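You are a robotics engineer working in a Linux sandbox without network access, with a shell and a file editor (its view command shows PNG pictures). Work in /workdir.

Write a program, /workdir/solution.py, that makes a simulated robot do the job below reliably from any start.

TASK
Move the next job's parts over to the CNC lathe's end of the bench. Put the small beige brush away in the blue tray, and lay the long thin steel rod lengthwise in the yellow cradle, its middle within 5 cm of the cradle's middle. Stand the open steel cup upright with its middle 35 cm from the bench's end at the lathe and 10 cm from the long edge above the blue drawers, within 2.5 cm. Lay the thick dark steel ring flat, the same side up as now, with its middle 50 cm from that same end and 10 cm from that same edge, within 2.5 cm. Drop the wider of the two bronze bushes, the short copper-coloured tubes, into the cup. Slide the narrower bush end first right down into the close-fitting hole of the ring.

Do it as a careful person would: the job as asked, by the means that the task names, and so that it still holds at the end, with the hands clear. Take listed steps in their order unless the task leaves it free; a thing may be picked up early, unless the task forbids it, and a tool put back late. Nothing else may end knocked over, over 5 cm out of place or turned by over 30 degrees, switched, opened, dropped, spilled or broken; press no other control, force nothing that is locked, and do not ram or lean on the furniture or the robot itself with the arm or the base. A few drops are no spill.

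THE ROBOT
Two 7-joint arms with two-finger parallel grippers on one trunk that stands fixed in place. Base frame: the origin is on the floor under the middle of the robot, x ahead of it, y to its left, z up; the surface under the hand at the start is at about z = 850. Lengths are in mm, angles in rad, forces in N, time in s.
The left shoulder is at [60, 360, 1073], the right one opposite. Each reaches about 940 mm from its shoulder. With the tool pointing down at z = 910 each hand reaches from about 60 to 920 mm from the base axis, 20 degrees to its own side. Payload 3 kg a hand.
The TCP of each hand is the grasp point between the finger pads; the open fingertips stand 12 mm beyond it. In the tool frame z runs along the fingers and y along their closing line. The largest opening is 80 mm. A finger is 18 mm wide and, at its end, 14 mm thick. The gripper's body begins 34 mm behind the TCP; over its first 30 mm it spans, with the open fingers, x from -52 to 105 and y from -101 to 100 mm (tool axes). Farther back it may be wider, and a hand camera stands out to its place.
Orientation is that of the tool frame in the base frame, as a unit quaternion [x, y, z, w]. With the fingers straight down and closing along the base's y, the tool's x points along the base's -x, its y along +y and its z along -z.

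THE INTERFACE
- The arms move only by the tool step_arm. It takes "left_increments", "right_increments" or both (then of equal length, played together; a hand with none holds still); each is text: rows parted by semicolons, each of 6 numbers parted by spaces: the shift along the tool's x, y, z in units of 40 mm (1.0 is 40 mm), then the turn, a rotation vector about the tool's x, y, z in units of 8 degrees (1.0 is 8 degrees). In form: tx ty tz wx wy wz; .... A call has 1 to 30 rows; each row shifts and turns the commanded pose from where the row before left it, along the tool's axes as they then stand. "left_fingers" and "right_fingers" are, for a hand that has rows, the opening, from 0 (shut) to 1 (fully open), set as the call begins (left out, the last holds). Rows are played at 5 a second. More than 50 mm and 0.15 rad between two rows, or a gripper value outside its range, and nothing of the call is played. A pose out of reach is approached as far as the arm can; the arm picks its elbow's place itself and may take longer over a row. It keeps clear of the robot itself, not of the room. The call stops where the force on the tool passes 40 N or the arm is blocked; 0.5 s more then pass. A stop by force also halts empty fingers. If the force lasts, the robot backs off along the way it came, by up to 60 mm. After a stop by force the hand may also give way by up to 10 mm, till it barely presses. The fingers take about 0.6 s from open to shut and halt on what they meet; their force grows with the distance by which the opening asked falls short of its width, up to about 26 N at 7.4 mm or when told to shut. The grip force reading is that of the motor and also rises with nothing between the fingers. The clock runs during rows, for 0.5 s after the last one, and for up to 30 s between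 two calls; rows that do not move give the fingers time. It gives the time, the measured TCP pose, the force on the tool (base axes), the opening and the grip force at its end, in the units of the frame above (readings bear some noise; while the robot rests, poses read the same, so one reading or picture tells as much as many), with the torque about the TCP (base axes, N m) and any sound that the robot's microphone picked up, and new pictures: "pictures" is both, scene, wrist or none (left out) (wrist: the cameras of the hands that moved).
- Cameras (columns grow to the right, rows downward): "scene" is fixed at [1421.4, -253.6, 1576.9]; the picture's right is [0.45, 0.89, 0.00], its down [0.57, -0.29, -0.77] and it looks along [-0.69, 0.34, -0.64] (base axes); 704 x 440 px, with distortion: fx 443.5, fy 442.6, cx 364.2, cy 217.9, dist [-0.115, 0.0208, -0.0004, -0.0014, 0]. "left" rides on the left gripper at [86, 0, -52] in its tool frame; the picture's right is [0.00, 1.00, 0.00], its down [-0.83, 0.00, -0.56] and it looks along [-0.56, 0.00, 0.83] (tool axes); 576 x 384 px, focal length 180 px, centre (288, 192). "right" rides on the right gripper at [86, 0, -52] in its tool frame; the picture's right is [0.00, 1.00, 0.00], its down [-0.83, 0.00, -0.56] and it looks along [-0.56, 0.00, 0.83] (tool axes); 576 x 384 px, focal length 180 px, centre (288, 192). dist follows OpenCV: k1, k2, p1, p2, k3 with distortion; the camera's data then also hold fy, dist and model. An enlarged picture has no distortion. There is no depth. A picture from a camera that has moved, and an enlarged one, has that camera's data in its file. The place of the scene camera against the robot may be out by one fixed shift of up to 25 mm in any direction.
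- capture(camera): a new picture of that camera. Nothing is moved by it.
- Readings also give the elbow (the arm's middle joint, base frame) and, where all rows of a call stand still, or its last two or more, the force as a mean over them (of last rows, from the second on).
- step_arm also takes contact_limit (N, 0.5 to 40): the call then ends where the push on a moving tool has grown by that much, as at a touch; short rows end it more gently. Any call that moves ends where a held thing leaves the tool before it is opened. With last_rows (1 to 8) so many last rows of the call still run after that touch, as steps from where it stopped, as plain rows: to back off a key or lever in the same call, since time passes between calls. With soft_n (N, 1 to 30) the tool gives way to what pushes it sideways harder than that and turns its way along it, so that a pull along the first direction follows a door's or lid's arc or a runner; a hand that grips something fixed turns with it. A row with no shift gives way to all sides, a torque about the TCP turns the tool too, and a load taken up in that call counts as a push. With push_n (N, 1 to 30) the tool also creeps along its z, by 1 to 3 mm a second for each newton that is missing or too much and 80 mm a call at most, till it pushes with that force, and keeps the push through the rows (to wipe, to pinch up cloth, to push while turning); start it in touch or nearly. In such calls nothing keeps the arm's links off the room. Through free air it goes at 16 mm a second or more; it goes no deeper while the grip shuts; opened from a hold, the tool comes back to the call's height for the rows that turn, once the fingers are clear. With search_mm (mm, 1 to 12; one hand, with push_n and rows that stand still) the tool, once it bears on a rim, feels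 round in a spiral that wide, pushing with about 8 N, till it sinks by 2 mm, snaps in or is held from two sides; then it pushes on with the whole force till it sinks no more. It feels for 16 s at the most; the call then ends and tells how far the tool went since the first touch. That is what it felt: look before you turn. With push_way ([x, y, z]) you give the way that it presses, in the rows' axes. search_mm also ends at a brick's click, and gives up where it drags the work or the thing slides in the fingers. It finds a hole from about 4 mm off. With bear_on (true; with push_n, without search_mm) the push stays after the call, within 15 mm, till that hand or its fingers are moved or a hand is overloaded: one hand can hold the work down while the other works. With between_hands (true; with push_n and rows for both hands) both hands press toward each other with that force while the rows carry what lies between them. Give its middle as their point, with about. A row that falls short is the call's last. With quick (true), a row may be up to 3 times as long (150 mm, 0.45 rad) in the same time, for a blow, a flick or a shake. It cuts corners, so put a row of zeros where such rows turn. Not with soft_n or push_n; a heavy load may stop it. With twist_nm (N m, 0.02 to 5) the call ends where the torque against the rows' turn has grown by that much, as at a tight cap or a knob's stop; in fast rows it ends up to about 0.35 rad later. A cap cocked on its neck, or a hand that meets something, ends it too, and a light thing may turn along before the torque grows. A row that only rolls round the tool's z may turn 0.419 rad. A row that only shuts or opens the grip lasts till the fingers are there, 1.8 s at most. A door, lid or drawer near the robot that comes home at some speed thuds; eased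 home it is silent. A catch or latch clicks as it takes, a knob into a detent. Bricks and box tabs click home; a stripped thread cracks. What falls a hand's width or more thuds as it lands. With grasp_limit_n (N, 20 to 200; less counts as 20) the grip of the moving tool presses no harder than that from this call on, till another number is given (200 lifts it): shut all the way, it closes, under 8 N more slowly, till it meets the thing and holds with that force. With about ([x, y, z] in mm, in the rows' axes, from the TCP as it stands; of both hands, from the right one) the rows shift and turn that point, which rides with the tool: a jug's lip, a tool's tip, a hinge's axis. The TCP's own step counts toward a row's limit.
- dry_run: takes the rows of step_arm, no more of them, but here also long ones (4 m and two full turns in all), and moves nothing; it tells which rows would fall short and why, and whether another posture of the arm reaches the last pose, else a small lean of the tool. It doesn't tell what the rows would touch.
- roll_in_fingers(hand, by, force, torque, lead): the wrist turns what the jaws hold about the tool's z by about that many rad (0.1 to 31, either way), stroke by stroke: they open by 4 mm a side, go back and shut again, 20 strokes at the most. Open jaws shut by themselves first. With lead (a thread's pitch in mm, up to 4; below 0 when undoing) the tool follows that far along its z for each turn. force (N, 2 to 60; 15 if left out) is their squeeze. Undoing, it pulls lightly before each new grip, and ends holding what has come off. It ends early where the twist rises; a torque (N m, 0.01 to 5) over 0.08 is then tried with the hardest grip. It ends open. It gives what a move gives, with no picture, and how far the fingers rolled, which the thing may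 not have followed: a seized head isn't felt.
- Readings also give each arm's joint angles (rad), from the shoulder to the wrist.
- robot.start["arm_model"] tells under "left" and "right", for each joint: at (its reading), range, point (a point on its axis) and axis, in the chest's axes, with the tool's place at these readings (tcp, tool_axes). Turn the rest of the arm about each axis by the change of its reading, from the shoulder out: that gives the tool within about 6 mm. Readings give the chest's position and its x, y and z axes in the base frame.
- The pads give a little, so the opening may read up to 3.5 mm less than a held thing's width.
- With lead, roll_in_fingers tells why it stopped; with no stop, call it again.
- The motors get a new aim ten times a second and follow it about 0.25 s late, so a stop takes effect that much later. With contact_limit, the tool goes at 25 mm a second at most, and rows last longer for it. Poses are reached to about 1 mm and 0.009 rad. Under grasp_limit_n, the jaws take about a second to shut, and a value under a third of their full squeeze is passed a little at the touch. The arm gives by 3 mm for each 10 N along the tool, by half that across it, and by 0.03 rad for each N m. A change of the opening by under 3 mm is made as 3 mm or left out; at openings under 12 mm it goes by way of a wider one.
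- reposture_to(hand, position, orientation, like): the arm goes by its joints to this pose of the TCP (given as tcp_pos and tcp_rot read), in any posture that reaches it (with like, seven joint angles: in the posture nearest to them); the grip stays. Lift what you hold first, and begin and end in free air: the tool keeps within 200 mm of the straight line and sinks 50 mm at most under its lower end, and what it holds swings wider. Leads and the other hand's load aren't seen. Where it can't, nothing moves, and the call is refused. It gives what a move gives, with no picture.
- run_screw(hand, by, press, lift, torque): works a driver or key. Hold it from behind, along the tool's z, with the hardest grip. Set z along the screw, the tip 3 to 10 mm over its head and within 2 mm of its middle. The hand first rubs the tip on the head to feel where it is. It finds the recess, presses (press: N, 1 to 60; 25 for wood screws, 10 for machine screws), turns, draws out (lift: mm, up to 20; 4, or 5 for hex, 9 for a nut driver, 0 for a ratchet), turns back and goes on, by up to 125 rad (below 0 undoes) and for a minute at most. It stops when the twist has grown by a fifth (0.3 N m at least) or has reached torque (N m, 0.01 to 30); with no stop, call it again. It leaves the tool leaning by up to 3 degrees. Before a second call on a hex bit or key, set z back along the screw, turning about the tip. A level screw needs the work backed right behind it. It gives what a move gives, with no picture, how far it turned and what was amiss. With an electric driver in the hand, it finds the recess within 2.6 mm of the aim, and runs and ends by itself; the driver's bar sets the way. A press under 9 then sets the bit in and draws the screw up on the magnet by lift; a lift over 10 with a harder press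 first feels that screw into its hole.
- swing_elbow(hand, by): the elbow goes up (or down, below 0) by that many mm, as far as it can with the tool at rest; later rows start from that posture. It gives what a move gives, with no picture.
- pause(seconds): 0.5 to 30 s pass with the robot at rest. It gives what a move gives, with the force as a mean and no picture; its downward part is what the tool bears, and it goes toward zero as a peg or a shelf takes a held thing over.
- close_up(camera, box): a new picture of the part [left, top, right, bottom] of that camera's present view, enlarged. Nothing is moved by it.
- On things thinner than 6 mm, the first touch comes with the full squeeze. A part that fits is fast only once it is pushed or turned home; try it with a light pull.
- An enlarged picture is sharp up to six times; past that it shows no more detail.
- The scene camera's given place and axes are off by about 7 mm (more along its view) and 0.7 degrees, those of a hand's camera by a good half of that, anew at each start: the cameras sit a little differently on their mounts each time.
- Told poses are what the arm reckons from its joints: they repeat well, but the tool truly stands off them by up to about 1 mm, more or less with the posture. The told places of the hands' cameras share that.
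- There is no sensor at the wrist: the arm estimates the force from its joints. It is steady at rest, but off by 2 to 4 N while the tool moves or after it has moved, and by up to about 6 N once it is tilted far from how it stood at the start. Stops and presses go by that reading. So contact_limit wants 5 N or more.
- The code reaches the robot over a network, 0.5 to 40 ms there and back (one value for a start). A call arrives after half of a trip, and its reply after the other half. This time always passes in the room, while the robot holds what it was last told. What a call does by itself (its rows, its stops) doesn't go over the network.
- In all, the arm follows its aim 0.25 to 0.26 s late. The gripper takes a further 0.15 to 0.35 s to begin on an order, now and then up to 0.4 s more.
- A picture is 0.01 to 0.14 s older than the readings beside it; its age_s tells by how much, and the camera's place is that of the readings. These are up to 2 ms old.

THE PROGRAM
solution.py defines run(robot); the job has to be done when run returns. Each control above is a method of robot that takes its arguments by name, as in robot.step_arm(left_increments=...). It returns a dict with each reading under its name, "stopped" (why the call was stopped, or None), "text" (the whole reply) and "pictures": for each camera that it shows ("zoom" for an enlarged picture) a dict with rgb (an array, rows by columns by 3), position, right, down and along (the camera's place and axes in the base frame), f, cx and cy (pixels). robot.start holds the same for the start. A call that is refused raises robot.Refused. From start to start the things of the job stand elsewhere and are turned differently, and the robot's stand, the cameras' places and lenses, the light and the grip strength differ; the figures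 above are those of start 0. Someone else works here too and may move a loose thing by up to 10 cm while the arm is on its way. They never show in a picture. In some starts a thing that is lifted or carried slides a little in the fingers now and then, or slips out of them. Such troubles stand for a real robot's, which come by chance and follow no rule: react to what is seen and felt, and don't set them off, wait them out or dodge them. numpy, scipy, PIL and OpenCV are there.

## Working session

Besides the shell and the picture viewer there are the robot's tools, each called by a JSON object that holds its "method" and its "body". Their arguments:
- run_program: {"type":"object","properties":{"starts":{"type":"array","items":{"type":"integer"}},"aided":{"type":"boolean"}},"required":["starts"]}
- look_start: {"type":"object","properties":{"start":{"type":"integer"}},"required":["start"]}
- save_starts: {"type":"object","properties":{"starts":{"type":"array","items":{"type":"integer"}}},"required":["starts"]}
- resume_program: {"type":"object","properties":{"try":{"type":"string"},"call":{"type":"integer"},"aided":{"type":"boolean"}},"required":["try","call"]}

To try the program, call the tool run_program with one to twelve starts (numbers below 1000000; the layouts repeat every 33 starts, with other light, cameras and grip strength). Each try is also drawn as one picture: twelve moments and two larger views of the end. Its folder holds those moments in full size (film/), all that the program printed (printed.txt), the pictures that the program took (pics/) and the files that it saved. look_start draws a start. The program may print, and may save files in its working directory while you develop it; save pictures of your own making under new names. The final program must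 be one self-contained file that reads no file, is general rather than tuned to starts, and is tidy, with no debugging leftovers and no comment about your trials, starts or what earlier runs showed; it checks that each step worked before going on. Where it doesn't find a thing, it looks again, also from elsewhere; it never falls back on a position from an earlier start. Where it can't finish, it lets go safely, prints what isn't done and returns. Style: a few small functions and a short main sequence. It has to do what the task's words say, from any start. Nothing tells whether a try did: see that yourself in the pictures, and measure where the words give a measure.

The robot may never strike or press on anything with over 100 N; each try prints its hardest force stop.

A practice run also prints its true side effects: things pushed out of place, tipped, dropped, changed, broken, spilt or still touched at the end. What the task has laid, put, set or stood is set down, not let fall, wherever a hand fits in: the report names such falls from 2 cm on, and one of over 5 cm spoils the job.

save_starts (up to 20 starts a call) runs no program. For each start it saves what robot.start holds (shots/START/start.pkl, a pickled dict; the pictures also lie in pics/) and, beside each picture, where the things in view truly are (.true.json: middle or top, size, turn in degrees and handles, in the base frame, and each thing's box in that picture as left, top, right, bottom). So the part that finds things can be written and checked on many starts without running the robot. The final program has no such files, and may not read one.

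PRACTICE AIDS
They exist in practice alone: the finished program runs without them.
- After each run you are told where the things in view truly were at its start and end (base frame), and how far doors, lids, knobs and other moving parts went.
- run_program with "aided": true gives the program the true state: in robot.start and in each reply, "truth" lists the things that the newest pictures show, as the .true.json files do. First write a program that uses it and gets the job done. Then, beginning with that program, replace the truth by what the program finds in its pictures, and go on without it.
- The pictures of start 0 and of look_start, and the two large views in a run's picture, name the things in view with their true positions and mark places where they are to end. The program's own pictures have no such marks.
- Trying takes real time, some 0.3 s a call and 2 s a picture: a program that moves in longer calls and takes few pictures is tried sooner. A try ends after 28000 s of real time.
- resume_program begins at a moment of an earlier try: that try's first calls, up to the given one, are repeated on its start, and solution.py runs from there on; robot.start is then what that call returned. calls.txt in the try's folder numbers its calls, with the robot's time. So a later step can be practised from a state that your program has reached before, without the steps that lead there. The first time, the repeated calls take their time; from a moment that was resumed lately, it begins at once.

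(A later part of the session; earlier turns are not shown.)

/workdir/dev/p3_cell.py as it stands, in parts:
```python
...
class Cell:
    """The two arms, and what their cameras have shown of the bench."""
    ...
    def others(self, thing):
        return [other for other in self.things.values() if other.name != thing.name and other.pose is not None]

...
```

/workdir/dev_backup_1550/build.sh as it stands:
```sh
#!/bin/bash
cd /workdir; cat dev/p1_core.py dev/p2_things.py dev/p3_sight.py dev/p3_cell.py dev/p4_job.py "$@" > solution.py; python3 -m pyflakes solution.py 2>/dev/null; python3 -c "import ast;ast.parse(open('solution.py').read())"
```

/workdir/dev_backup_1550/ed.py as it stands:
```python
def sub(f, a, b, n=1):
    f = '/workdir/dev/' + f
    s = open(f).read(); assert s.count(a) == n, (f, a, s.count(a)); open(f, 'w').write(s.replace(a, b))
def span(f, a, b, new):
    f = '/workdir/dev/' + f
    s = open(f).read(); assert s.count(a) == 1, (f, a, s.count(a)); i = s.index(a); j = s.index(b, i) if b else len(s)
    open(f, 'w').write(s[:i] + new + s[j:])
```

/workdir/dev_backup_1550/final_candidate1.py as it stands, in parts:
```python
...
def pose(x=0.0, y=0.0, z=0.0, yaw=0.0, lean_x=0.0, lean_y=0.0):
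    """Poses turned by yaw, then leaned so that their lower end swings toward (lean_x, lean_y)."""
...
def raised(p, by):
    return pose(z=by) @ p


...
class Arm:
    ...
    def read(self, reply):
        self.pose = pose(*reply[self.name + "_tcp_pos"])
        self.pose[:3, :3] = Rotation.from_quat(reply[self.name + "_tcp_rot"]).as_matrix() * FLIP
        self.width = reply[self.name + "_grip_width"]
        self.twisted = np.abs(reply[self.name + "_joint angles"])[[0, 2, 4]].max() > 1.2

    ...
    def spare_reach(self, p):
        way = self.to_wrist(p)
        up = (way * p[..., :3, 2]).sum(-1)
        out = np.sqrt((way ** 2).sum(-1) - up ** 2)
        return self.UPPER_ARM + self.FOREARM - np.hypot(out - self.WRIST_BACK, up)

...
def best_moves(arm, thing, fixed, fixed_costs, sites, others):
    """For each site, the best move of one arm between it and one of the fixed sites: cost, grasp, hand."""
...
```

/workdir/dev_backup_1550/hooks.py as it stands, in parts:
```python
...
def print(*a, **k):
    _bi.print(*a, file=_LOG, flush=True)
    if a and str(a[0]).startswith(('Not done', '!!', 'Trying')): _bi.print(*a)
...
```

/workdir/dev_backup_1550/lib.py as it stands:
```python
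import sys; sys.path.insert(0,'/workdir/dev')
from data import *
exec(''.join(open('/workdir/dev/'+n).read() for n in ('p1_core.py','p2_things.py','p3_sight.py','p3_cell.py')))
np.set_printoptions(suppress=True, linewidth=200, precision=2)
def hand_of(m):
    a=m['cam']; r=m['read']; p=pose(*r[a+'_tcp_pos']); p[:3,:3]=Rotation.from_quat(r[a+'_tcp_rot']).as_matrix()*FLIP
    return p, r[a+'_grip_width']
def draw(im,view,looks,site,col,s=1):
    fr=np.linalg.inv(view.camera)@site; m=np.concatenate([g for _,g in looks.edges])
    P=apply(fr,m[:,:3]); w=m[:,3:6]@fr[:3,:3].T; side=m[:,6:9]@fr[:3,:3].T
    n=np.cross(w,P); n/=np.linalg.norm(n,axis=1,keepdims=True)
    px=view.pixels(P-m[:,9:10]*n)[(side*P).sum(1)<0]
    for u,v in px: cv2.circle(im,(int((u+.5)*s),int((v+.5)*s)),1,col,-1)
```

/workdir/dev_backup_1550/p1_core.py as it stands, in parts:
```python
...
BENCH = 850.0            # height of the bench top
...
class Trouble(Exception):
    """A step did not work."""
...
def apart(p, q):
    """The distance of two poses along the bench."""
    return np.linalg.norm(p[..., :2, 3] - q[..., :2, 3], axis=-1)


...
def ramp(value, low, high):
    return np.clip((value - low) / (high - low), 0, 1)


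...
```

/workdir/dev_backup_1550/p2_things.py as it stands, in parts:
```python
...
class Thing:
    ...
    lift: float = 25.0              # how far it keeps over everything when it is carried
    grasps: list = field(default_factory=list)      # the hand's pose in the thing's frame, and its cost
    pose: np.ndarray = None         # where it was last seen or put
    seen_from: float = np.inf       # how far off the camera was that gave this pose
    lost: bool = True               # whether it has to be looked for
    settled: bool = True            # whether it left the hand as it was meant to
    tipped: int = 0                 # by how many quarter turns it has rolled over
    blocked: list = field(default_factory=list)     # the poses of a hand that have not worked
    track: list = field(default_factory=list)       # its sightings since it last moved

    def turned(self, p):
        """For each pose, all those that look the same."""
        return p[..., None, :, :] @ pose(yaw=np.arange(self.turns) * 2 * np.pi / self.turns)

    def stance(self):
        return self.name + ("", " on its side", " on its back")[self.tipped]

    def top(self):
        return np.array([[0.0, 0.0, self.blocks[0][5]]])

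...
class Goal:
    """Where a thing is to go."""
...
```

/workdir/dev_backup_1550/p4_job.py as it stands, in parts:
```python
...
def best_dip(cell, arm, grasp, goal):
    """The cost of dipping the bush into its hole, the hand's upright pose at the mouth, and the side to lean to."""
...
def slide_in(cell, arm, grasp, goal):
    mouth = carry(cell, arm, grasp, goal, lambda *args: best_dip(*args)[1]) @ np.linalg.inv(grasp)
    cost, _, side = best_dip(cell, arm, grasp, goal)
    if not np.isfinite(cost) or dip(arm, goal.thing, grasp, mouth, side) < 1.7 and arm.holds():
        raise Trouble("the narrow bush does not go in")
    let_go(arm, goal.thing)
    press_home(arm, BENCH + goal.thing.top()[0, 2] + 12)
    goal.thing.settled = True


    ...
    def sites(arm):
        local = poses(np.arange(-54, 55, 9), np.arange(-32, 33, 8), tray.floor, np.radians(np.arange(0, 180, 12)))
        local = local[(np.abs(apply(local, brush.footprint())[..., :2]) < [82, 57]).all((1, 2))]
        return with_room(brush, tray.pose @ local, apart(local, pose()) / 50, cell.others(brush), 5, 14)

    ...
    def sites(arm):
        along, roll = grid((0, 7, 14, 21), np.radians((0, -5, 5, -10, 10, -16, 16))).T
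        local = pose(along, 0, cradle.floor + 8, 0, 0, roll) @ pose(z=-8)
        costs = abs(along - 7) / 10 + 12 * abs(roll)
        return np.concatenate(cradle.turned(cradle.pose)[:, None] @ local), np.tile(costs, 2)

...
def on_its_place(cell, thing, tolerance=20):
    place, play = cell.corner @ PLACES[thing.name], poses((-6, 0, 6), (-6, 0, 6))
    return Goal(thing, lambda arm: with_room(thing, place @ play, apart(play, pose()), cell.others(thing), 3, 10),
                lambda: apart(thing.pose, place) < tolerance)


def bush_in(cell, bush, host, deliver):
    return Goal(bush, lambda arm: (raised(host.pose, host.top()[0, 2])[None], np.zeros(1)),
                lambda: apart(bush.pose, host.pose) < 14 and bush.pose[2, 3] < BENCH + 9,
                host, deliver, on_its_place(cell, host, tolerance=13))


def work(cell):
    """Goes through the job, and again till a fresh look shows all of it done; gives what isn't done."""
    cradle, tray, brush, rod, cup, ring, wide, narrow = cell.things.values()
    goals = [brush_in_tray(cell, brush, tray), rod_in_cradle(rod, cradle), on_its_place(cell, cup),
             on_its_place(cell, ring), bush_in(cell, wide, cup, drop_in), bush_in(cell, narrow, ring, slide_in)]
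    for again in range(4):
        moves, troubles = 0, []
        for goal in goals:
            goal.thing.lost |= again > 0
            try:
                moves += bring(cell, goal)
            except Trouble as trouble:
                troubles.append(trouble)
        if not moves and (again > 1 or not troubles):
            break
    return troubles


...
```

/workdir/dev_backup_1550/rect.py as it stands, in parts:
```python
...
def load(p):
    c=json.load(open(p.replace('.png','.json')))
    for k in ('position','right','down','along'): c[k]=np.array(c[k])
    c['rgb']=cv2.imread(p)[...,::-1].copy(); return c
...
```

```bash
cd /workdir; python3 - <<'E'
import glob,re,numpy as np
for f in sorted(glob.glob('runs/0[23]*/log.txt')):
    L=open(f).read().split('\n')
    for i,l in enumerate(L):
        if 'slide depth' in l:
            j=i
            while not L[j].startswith('narrow'): j-=1
            k=i
            while 'look' not in L[k]: k-=1
            st=[re.search(r'stop (\[.*?\])',x).group(1) for x in L[k:i] if 'stop' in x]
            held=re.search(r'HELD.*',L[k]); ring=re.search(r'RING [^|]*',L[k])
            print(f[5:-8],L[j].split()[2],l.split()[-1].rjust(5),st[0] if st else '',st[-1] if len(st)>2 else '',ring and ring.group(0),held and held.group(0))
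E
```

```text
024_start132 left  15.1 [675.9, -40.3, 909.3]  RING 0.72 [0.5 1.1 0. ]  HELD [-0.8 -0.1 -0.9] tilt 0 w 31.5
024_start133 left  15.5 [607.1, -162.9, 909.4]  RING 0.75 [-0.2 -0.1  0. ]  HELD [-1.   0.6 -0.3] tilt 0 w 31.4
024_start134 left  15.9 [606.5, -110.3, 908.6]  RING 0.71 [-0.9  0.1  0. ]  HELD [ 0.6  0.6 -0.1] tilt 0 w 31.0
024_start135 left  15.1 [682.3, -77.0, 908.2]  RING 0.79 [-0.6  0.4  0. ]  HELD [-0.5 -0.1  0.5] tilt 0 w 30.7
024_start138 left  14.6 [630.0, -30.3, 908.1]  RING 0.73 [-1.1 -0.9  0. ]  HELD [ 0.9 -1.6  0.8] tilt 1 w 30.2
024_start145 left  15.2 [606.5, -164.4, 908.9]  RING 0.74 [-0.3  0.3  0. ]  HELD [ 0.1  0.7 -0.7] tilt 0 w 31.5
024_start148 left   0.1 [605.9, -162.6, 907.8] [617.3, -150.7, 904.1] RING 0.73 [0.7 0.5 0. ]  HELD [-1.1 -0.6  1.1] tilt 0 w 30.3
024_start148 left  -0.0 [601.4, -164.6, 909.0] [612.0, -153.4, 905.2] RING 0.74 [0.9 1.2 0. ]  HELD [ 0.3 -0.7 -0.1] tilt 0 w 30.2
024_start148 left  13.9 [597.8, -167.7, 908.9]  RING 0.72 [1.2 0.3 0. ]  HELD [ 0.7 -1.4 -0.2] tilt 0 w 30.2
024_start148 left  14.4 [592.7, -171.7, 908.6]  RING 0.72 [0.1 1.2 0. ]  HELD [ 1.5 -0.9  0.4] tilt 1 w 30.2
024_start148 left  15.1 [606.2, -161.1, 908.3]  RING 0.75 [0.9 0.8 0. ]  HELD [ 0.6 -1.2  0.8] tilt 0 w 31.7
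024_start150 left  15.5 [681.6, -82.8, 908.5]  RING 0.79 [-0.3  0.4  0. ]  HELD [-0.2  0.  -0.4] tilt 1 w 31.9
024_start151 left  14.7 [683.5, -79.2, 909.6]  RING 0.74 [-0.1  0.6  0. ]  HELD [-1.1 -0.2 -1.4] tilt 0 w 31.0
024_start174 left  14.9 [606.2, -114.5, 908.7]  RING 0.72 [-1.2 -0.2  0. ]  HELD [-1.3 -0.6  0.8] tilt 0 w 31.2
025_start132 left  14.4 [674.8, -35.5, 908.7]  RING 0.7 [0.4 0.6 0. ]  HELD [-1.3 -0.3  0. ] tilt 1 w 31.5
025_start165 left  15.1 [671.5, -30.0, 908.5]  RING 0.73 [-0.5  1.5  0. ]  HELD [-1.3 -0.5  0.5] tilt 1 w 31.6
025_start166 left  14.8 [605.8, -163.4, 908.8]  RING 0.74 [-0.1  0.1  0. ]  HELD [-1.2  0.2 -0.2] tilt 0 w 31.6
025_start167 left  14.6 [606.0, -111.8, 908.2]  RING 0.74 [ 0.3 -0.4  0. ]  HELD [ 0.3  0.4 -0. ] tilt 1 w 31.5
025_start168 left  14.5 [648.1, -116.3, 908.7]  RING 0.76 [-0.8 -0.1  0. ]  HELD [-0.8  0.1 -0.3] tilt 0 w 30.8
025_start169 right  14.7 [612.2, -84.4, 907.9]  RING 0.74 [0. 2. 0.]  HELD [-0.9  0.6  0.9] tilt 0 w 30.2
025_start170 left  -0.1 [607.2, -161.5, 908.2] [617.1, -150.0, 904.5] RING 0.7 [0.3 0.5 0. ]  HELD [-1.3  0.1  0.3] tilt 0 w 30.7
025_start170 left  12.4 [602.2, -164.1, 908.9] [613.2, -153.3, 892.7] RING 0.69 [0.4 0.7 0. ]  HELD [-0.4 -0.5 -0.1] tilt 1 w 30.4
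025_start171 left  10.0 [631.4, -32.0, 908.3] [623.9, -44.9, 894.5] RING 0.74 [-0.   0.6  0. ]  HELD [-1.1  0.2  0.2] tilt 0 w 30.5
025_start172 left  13.9 [607.0, -116.9, 908.1]  RING 0.7 [0.3 0.1 0. ]  HELD [-1.3 -0.3  0.3] tilt 1 w 30.8
025_start174 left   5.6 [605.9, -113.1, 909.3] [616.1, -102.3, 900.0] RING 0.74 [ 0.  -1.2  0. ]  HELD [-2.4 -0.4 -0.5] tilt 0 w 31.0
027_start173 left  14.7 [609.9, -110.0, 908.5]  RING 0.69 [0.3 0.2 0. ]  HELD [-0.1  0.5  0.5] tilt 0 w 31.5
027_start175 right  11.9 [615.4, -132.1, 909.3] [619.5, -147.3, 894.4] RING 0.76 [-0.3 -0.2  0. ]  HELD [-1.3 -0.1 -0.6] tilt 1 w 31.4
027_start176 right  15.4 [612.1, -74.9, 908.9]  RING 0.76 [1.4 0.3 0. ]  HELD [ 1.5 -1.4 -0.7] tilt 0 w 31.6
027_start177 right  15.5 [611.4, -82.3, 908.4]  RING 0.73 [0.7 0.3 0. ]  HELD [ 1.9 -0.4  0.3] tilt 0 w 31.4
027_start178 left  15.0 [604.9, -161.3, 908.6]  RING 0.74 [-0.8  0.5  0. ]  HELD [ 0.7 -0.8  0.7] tilt 0 w 31.0
027_start179 left   6.2 [606.6, -164.2, 908.4] [617.8, -153.6, 898.3] RING 0.72 [ 0.5 -0.9  0. ]  HELD [0.1 0.3 0.5] tilt 0 w 30.7
027_start180 left  14.8 [605.3, -159.6, 908.0]  RING 0.73 [ 0.  -1.4  0. ]  HELD [1.5 0.4 0.5] tilt 0 w 30.4
027_start181 left  13.9 [606.1, -168.0, 908.3]  RING 0.76 [-0.6  0.6  0. ]  HELD [-0.1  0.3  0.7] tilt 1 w 30.6
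027_start182 left  11.9 [606.8, -112.4, 907.8] [617.5, -101.3, 893.1] RING 0.73 [-0.1  0.3  0. ]  HELD [0.1 0.8 0.7] tilt 0 w 31.8
027_start183 left  11.4 [682.4, -80.5, 908.9] [675.0, -93.5, 895.3] RING 0.71 [0.7 0.7 0. ]  HELD [-0.4  0.3  0.1] tilt 0 w 31.6
027_start184 left  14.3 [682.2, -80.3, 909.5]  RING 0.77 [ 1.5 -0.2  0. ]  HELD [-2.3 -0.1 -1.2] tilt 0 w 30.9
037_start176 right  15.3 [608.0, -76.6, 909.4]  RING 0.77 [ 1.7 -0.2  0. ]  HELD [ 0.9 -0.8 -0.2] tilt 0 w 31.6
037_start178 left  15.7 [603.1, -156.2, 909.1]  RING 0.73 [-0.7 -0.6  0. ]  HELD [-0.7  0.4 -0.6] tilt 1 w 31.3
037_start181 left  -0.1 [602.9, -162.0, 907.5] [616.1, -153.8, 903.8] RING 0.75 [-0.1  0.7  0. ]  HELD [0.4 0.  1.4] tilt 1 w 30.6
037_start181 left  14.2 [598.8, -164.3, 912.0]  RING 0.75 [0.2 0.9 0. ]  HELD [0.4 0.1 0.4] tilt 0 w 30.3
037_start183 left   7.3 [675.7, -77.5, 909.2] [671.8, -91.9, 898.1] RING 0.76 [-0.5  0.1  0. ]  HELD [-0.2 -0.1 -0.3] tilt 0 w 31.6
037_start198 left  15.3 [676.2, -32.6, 908.5]  RING 0.73 [0.8 1.1 0. ]  HELD [-2.4 -0.  -0.4] tilt 1 w 31.4
037_start199 left   1.4 [602.6, -155.7, 909.2] [615.5, -148.0, 904.0] RING 0.7 [0.1 1.6 0. ]  HELD [0.6 0.2 0. ] tilt 0 w 31.4
037_start199 left   0.2 [598.4, -157.8, 908.4] [611.2, -150.6, 904.5] RING 0.72 [-0.4  0.9  0. ]  HELD [ 1.1 -0.2  0.7] tilt 0 w 31.4
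037_start199 left   1.1 [593.1, -161.1, 909.5] [606.4, -153.0, 904.6] RING 0.71 [-0.2  0.9  0. ]  HELD [-0.4  0.8 -0.8] tilt 1 w 31.4
037_start199 left  15.1 [602.8, -156.8, 908.3]  RING 0.7 [-0.8  1.   0. ]  HELD [-0.1 -0.3  0.3] tilt 1 w 31.4
037_start201 left  15.0 [677.6, -76.7, 908.9]  RING 0.79 [0.3 0.5 0. ]  HELD [-0.7 -0.2 -0.2] tilt 1 w 30.1
037_start202 right  15.3 [605.1, -82.4, 908.9]  RING 0.76 [-0.3 -0.6  0. ]  HELD [ 2.  -0.1 -0.8] tilt 1 w 30.2
037_start203 left  -0.4 [601.7, -159.0, 908.4] [614.7, -151.5, 905.1] RING 0.71 [0.2 0.  0. ]  HELD [ 0.3  0.5 -0.3] tilt 1 w 30.4
037_start203 left  14.7 [597.8, -162.4, 909.3]  RING 0.68 [-0.5 -0.1  0. ]  HELD [-0.1  0.5 -1.1] tilt 0 w 30.4
037_start205 left  14.8 [602.5, -106.0, 908.9]  RING 0.73 [-0.1 -0.1  0. ]  HELD [-1.1  0.1 -0.2] tilt 0 w 31.2
```

```bash
cd /workdir; cat dev/plan_test.py; cat > /tmp/pl.py <<'E'
import sys; sys.path.insert(0,'dev')
from lib import *
exec(open('dev/p4_job.py').read())
r=type('F',(),{'start':pickle.load(open('shots/0/start.pkl','rb'))})(); cell=Cell(r)
T=cell.things
for cx,cy in ((522,-650),(522,-600),(522,-550),(572,-600),(572,-550),(572,-650)):
  cell.corner=pose(cx,cy,850)
  for n,p in dict(cradle=(cx+268,cy+400,850,-np.pi/2),tray=(847,139,850,0),brush=(847,139,854,0),rod=(cx+268,cy+400,860,np.pi/2),cup=(cx+100,cy+350,850,0),ring=(cx+100,cy+500,850,0)).items(): T[n].pose=pose(*p)
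  T['wide bush'].pose=raised(T['cup'].pose,8)
  for y in (0,100,200,300):
    b=T['narrow bush']; b.pose=pose(cx+130,y+(cy+650)*(y==0),850)
    goal=bush_in(cell,b,T['ring'],slide_in)
    out=[]
    for arm in cell.arms:
        m=best_moves(arm,goal,b.pose[None],np.zeros(1),goal.sites(arm)[0],cell.others(b))[0]
        out.append((arm.name,round(m[0],2), m[1] is not None and round(best_dip(cell,arm,m[1],goal)[0],2), arm.spare_reach(raised(T['ring'].pose,55)).round()))
    print(cx,cy,y,out)
E
export OMP_NUM_THREADS=1 OPENBLAS_NUM_THREADS=1; python3 /tmp/pl.py | sed 's/np.float64//g'
```

```text
import pickle,json,sys,time,numpy as np
np.set_printoptions(suppress=True, linewidth=200)
exec(''.join(open('dev/'+f).read() for f in ['p1_core.py','p2_things.py','p3_sight.py','p3_cell.py','p4_job.py']))
NAMES = {"cradle": "yellow cradle", "tray": "bush tray", "brush": "small hand brush", "rod": "long drift", "cup": "steel housing",
         "ring": "ring gauge", "wide bush": "large bronze bush", "narrow bush": "small bronze bush"}
class R: pass
def shift(cell, arm, grasp, hand, goal):
    thing=goal.thing; arm.pose=hand
    land=best_landing(cell,arm,grasp,goal); extra=''
    if goal.deliver is slide_in:
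        cost,land,side=best_dip(cell,arm,grasp,goal); extra=' dip %.1f'%cost
    cl=[clearance(apply(h[None],hand_points(thing.opening)),cell.others(thing),(h@np.linalg.inv(grasp))[2,3])[0] for h in (hand,land)]
    out.append('%s %s l%d c%d/%d r%d/%d'%(thing.name[:3],arm.name[0],np.degrees(np.linalg.norm(numbers(land)[4:])),*cl,arm.spare_reach(hand),arm.spare_reach(land))+extra)
    cell.expect(thing,land@np.linalg.inv(grasp))
Cell.find=lambda s,t:0
def setup(s):
    r=R(); r.start=pickle.load(open(f'shots/{s}/start.pkl','rb'))
    T={t['name']:t for c in ['scene','left','right'] for t in json.load(open(f'shots/{s}/pics/000_{c}.true.json'))['things']}
    cell=Cell(r)
    for n,th in cell.things.items():
        t=T[NAMES[n]]; p=t.get('centre') or t['top']; th.pose=pose(p[0],p[1],t.get('foot_top_z',[850])[0],np.radians(t['yaw']) if th.turns<3 else 0)
    p=T['bench front strip']['top']; cell.corner=pose(p[0]-123,p[1]-700,BENCH)
    return cell
if __name__=='__main__':
  for s in map(int,sys.argv[1:]):
    out=[]; t=time.time(); tr=work(setup(s)); print(s,'|'.join(out),tr,'%.0fs'%(time.time()-t))
522 -650 0 [('left', (0.02), (0.0), (47.0)), ('right', (0.18), (0.04), (206.0))]
522 -650 100 [('left', (0.05), (0.0), (47.0)), ('right', (0.07), (0.04), (206.0))]
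522 -650 200 [('left', (0.02), (0.0), (47.0)), ('right', (28.97), (0.08), (206.0))]
522 -650 300 [('left', (0.04), (0.0), (47.0)), ('right', inf, False, (206.0))]
522 -600 0 [('left', (0.04), (0.01), (80.0)), ('right', (0.16), (0.01), (186.0))]
522 -600 100 [('left', (0.06), (0.01), (80.0)), ('right', (0.06), (0.01), (186.0))]
522 -600 200 [('left', (0.03), (0.01), (80.0)), ('right', (28.97), (0.06), (186.0))]
522 -600 300 [('left', (0.06), (0.01), (80.0)), ('right', inf, False, (186.0))]
522 -550 0 [('left', (0.06), (0.02), (110.0)), ('right', (0.12), (0.01), (164.0))]
522 -550 100 [('left', (0.06), (0.02), (110.0)), ('right', (0.12), (0.01), (164.0))]
522 -550 200 [('left', (0.03), (0.02), (110.0)), ('right', (28.95), (0.06), (164.0))]
522 -550 300 [('left', (0.06), (0.02), (110.0)), ('right', inf, False, (164.0))]
572 -600 0 [('left', (0.21), (0.02), (41.0)), ('right', (0.18), (0.02), (141.0))]
572 -600 100 [('left', (0.22), (0.02), (41.0)), ('right', (7.65), (0.02), (141.0))]
572 -600 200 [('left', (0.19), (0.02), (41.0)), ('right', (57.66), (0.13), (141.0))]
572 -600 300 [('left', (0.21), (0.02), (41.0)), ('right', inf, False, (141.0))]
572 -550 0 [('left', (0.06), (0.0), (69.0)), ('right', (7.79), (0.0), (120.0))]
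572 -550 100 [('left', (0.06), (0.0), (69.0)), ('right', (7.79), (0.0), (120.0))]
572 -550 200 [('left', (0.03), (0.0), (69.0)), ('right', (57.6), (0.15), (120.0))]
572 -550 300 [('left', (0.05), (0.0), (69.0)), ('right', inf, False, (120.0))]
572 -650 0 [('left', (24.22), (0.03), (10.0)), ('right', (0.17), (0.04), (159.0))]
572 -650 100 [('left', (24.26), (0.03), (10.0)), ('right', (7.63), (0.04), (159.0))]
572 -650 200 [('left', (24.22), (0.03), (10.0)), ('right', (57.69), (0.14), (159.0))]
572 -650 300 [('left', (24.25), (0.03), (10.0)), ('right', inf, False, (159.0))]
```

```bash
cd /workdir; python3 - <<'E'
import sys; sys.path.insert(0,'dev')
from ed import *
sub('p2_things.py','''    track: list = field(default_factory=list) ''','''    missed_by: list = field(default_factory=list)   # the arms that have not got it into its hole
    track: list = field(default_factory=list) ''')
sub('p4_job.py','''        raise Trouble("the narrow bush does not go in")
''','''        goal.thing.missed_by.append(arm)
        raise Trouble("the narrow bush does not go in")
''')
span('p4_job.py','def bush_in(','def work(','''def bush_in(cell, bush, host, deliver):
    def sites(arm):
        mouth = raised(host.pose, host.top()[0, 2])[None]
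        return mouth, ramp(arm.spare_reach(mouth), 120, 0) + 3 * bush.missed_by.count(arm)

    def reached():
        return apart(bush.pose, host.pose) < 14 and bush.pose[2, 3] < BENCH + 9
    return Goal(bush, sites, reached, host, deliver, on_its_place(cell, host, tolerance=13))


''')
E
export OMP_NUM_THREADS=1 OPENBLAS_NUM_THREADS=1; dev/build.sh dev/hooks.py; python3 dev/plan_test.py 0 1 5 7 | cut -c1-260; awk 'length>120{print FILENAME": "FNR}' dev/p1_core.py dev/p2_things.py dev/p3_sight.py dev/p3_cell.py dev/p4_job.py
```

```text
0 bru r l12 c19/15 r52/159|bru l l29 c41/5 r226/34|rod l l14 c54/18 r133/91|rod r l9 c22/20 r100/39|cup r l0 c39/37 r41/174|rin l l0 c29/21 r61/78|wid l l0 c60/27 r134/134|wid r l0 c23/60 r72/169|nar l l0 c60/29 r179/69 dip 0.0 [] 2s
1 bru r l22 c14/10 r152/23|rod l l0 c60/18 r172/124|rod r l0 c18/25 r51/71|cup r l0 c39/29 r181/241|rin r l0 c25/42 r253/210|wid r l0 c29/60 r43/236|nar r l0 c60/37 r105/205 dip 0.0 [] 2s
5 bru r l0 c24/22 r68/113|bru l l22 c27/14 r214/36|rod l l0 c41/23 r121/192|rod r l0 c23/25 r141/71|cup r l0 c53/53 r224/241|rin r l0 c23/42 r84/210|wid l l0 c37/39 r143/130|wid r l0 c23/60 r130/235|nar l l0 c60/27 r198/46 dip 0.0 [] 3s
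7 bru r l22 c29/14 r104/45|bru l l21 c25/10 r61/41|rod r l0 c13/25 r31/63|cup r l0 c40/37 r182/233|rin l l0 c29/21 r89/91|wid r l8 c28/60 r44/258|nar r l0 c50/37 r100/186 dip 0.0 [] 1s
```

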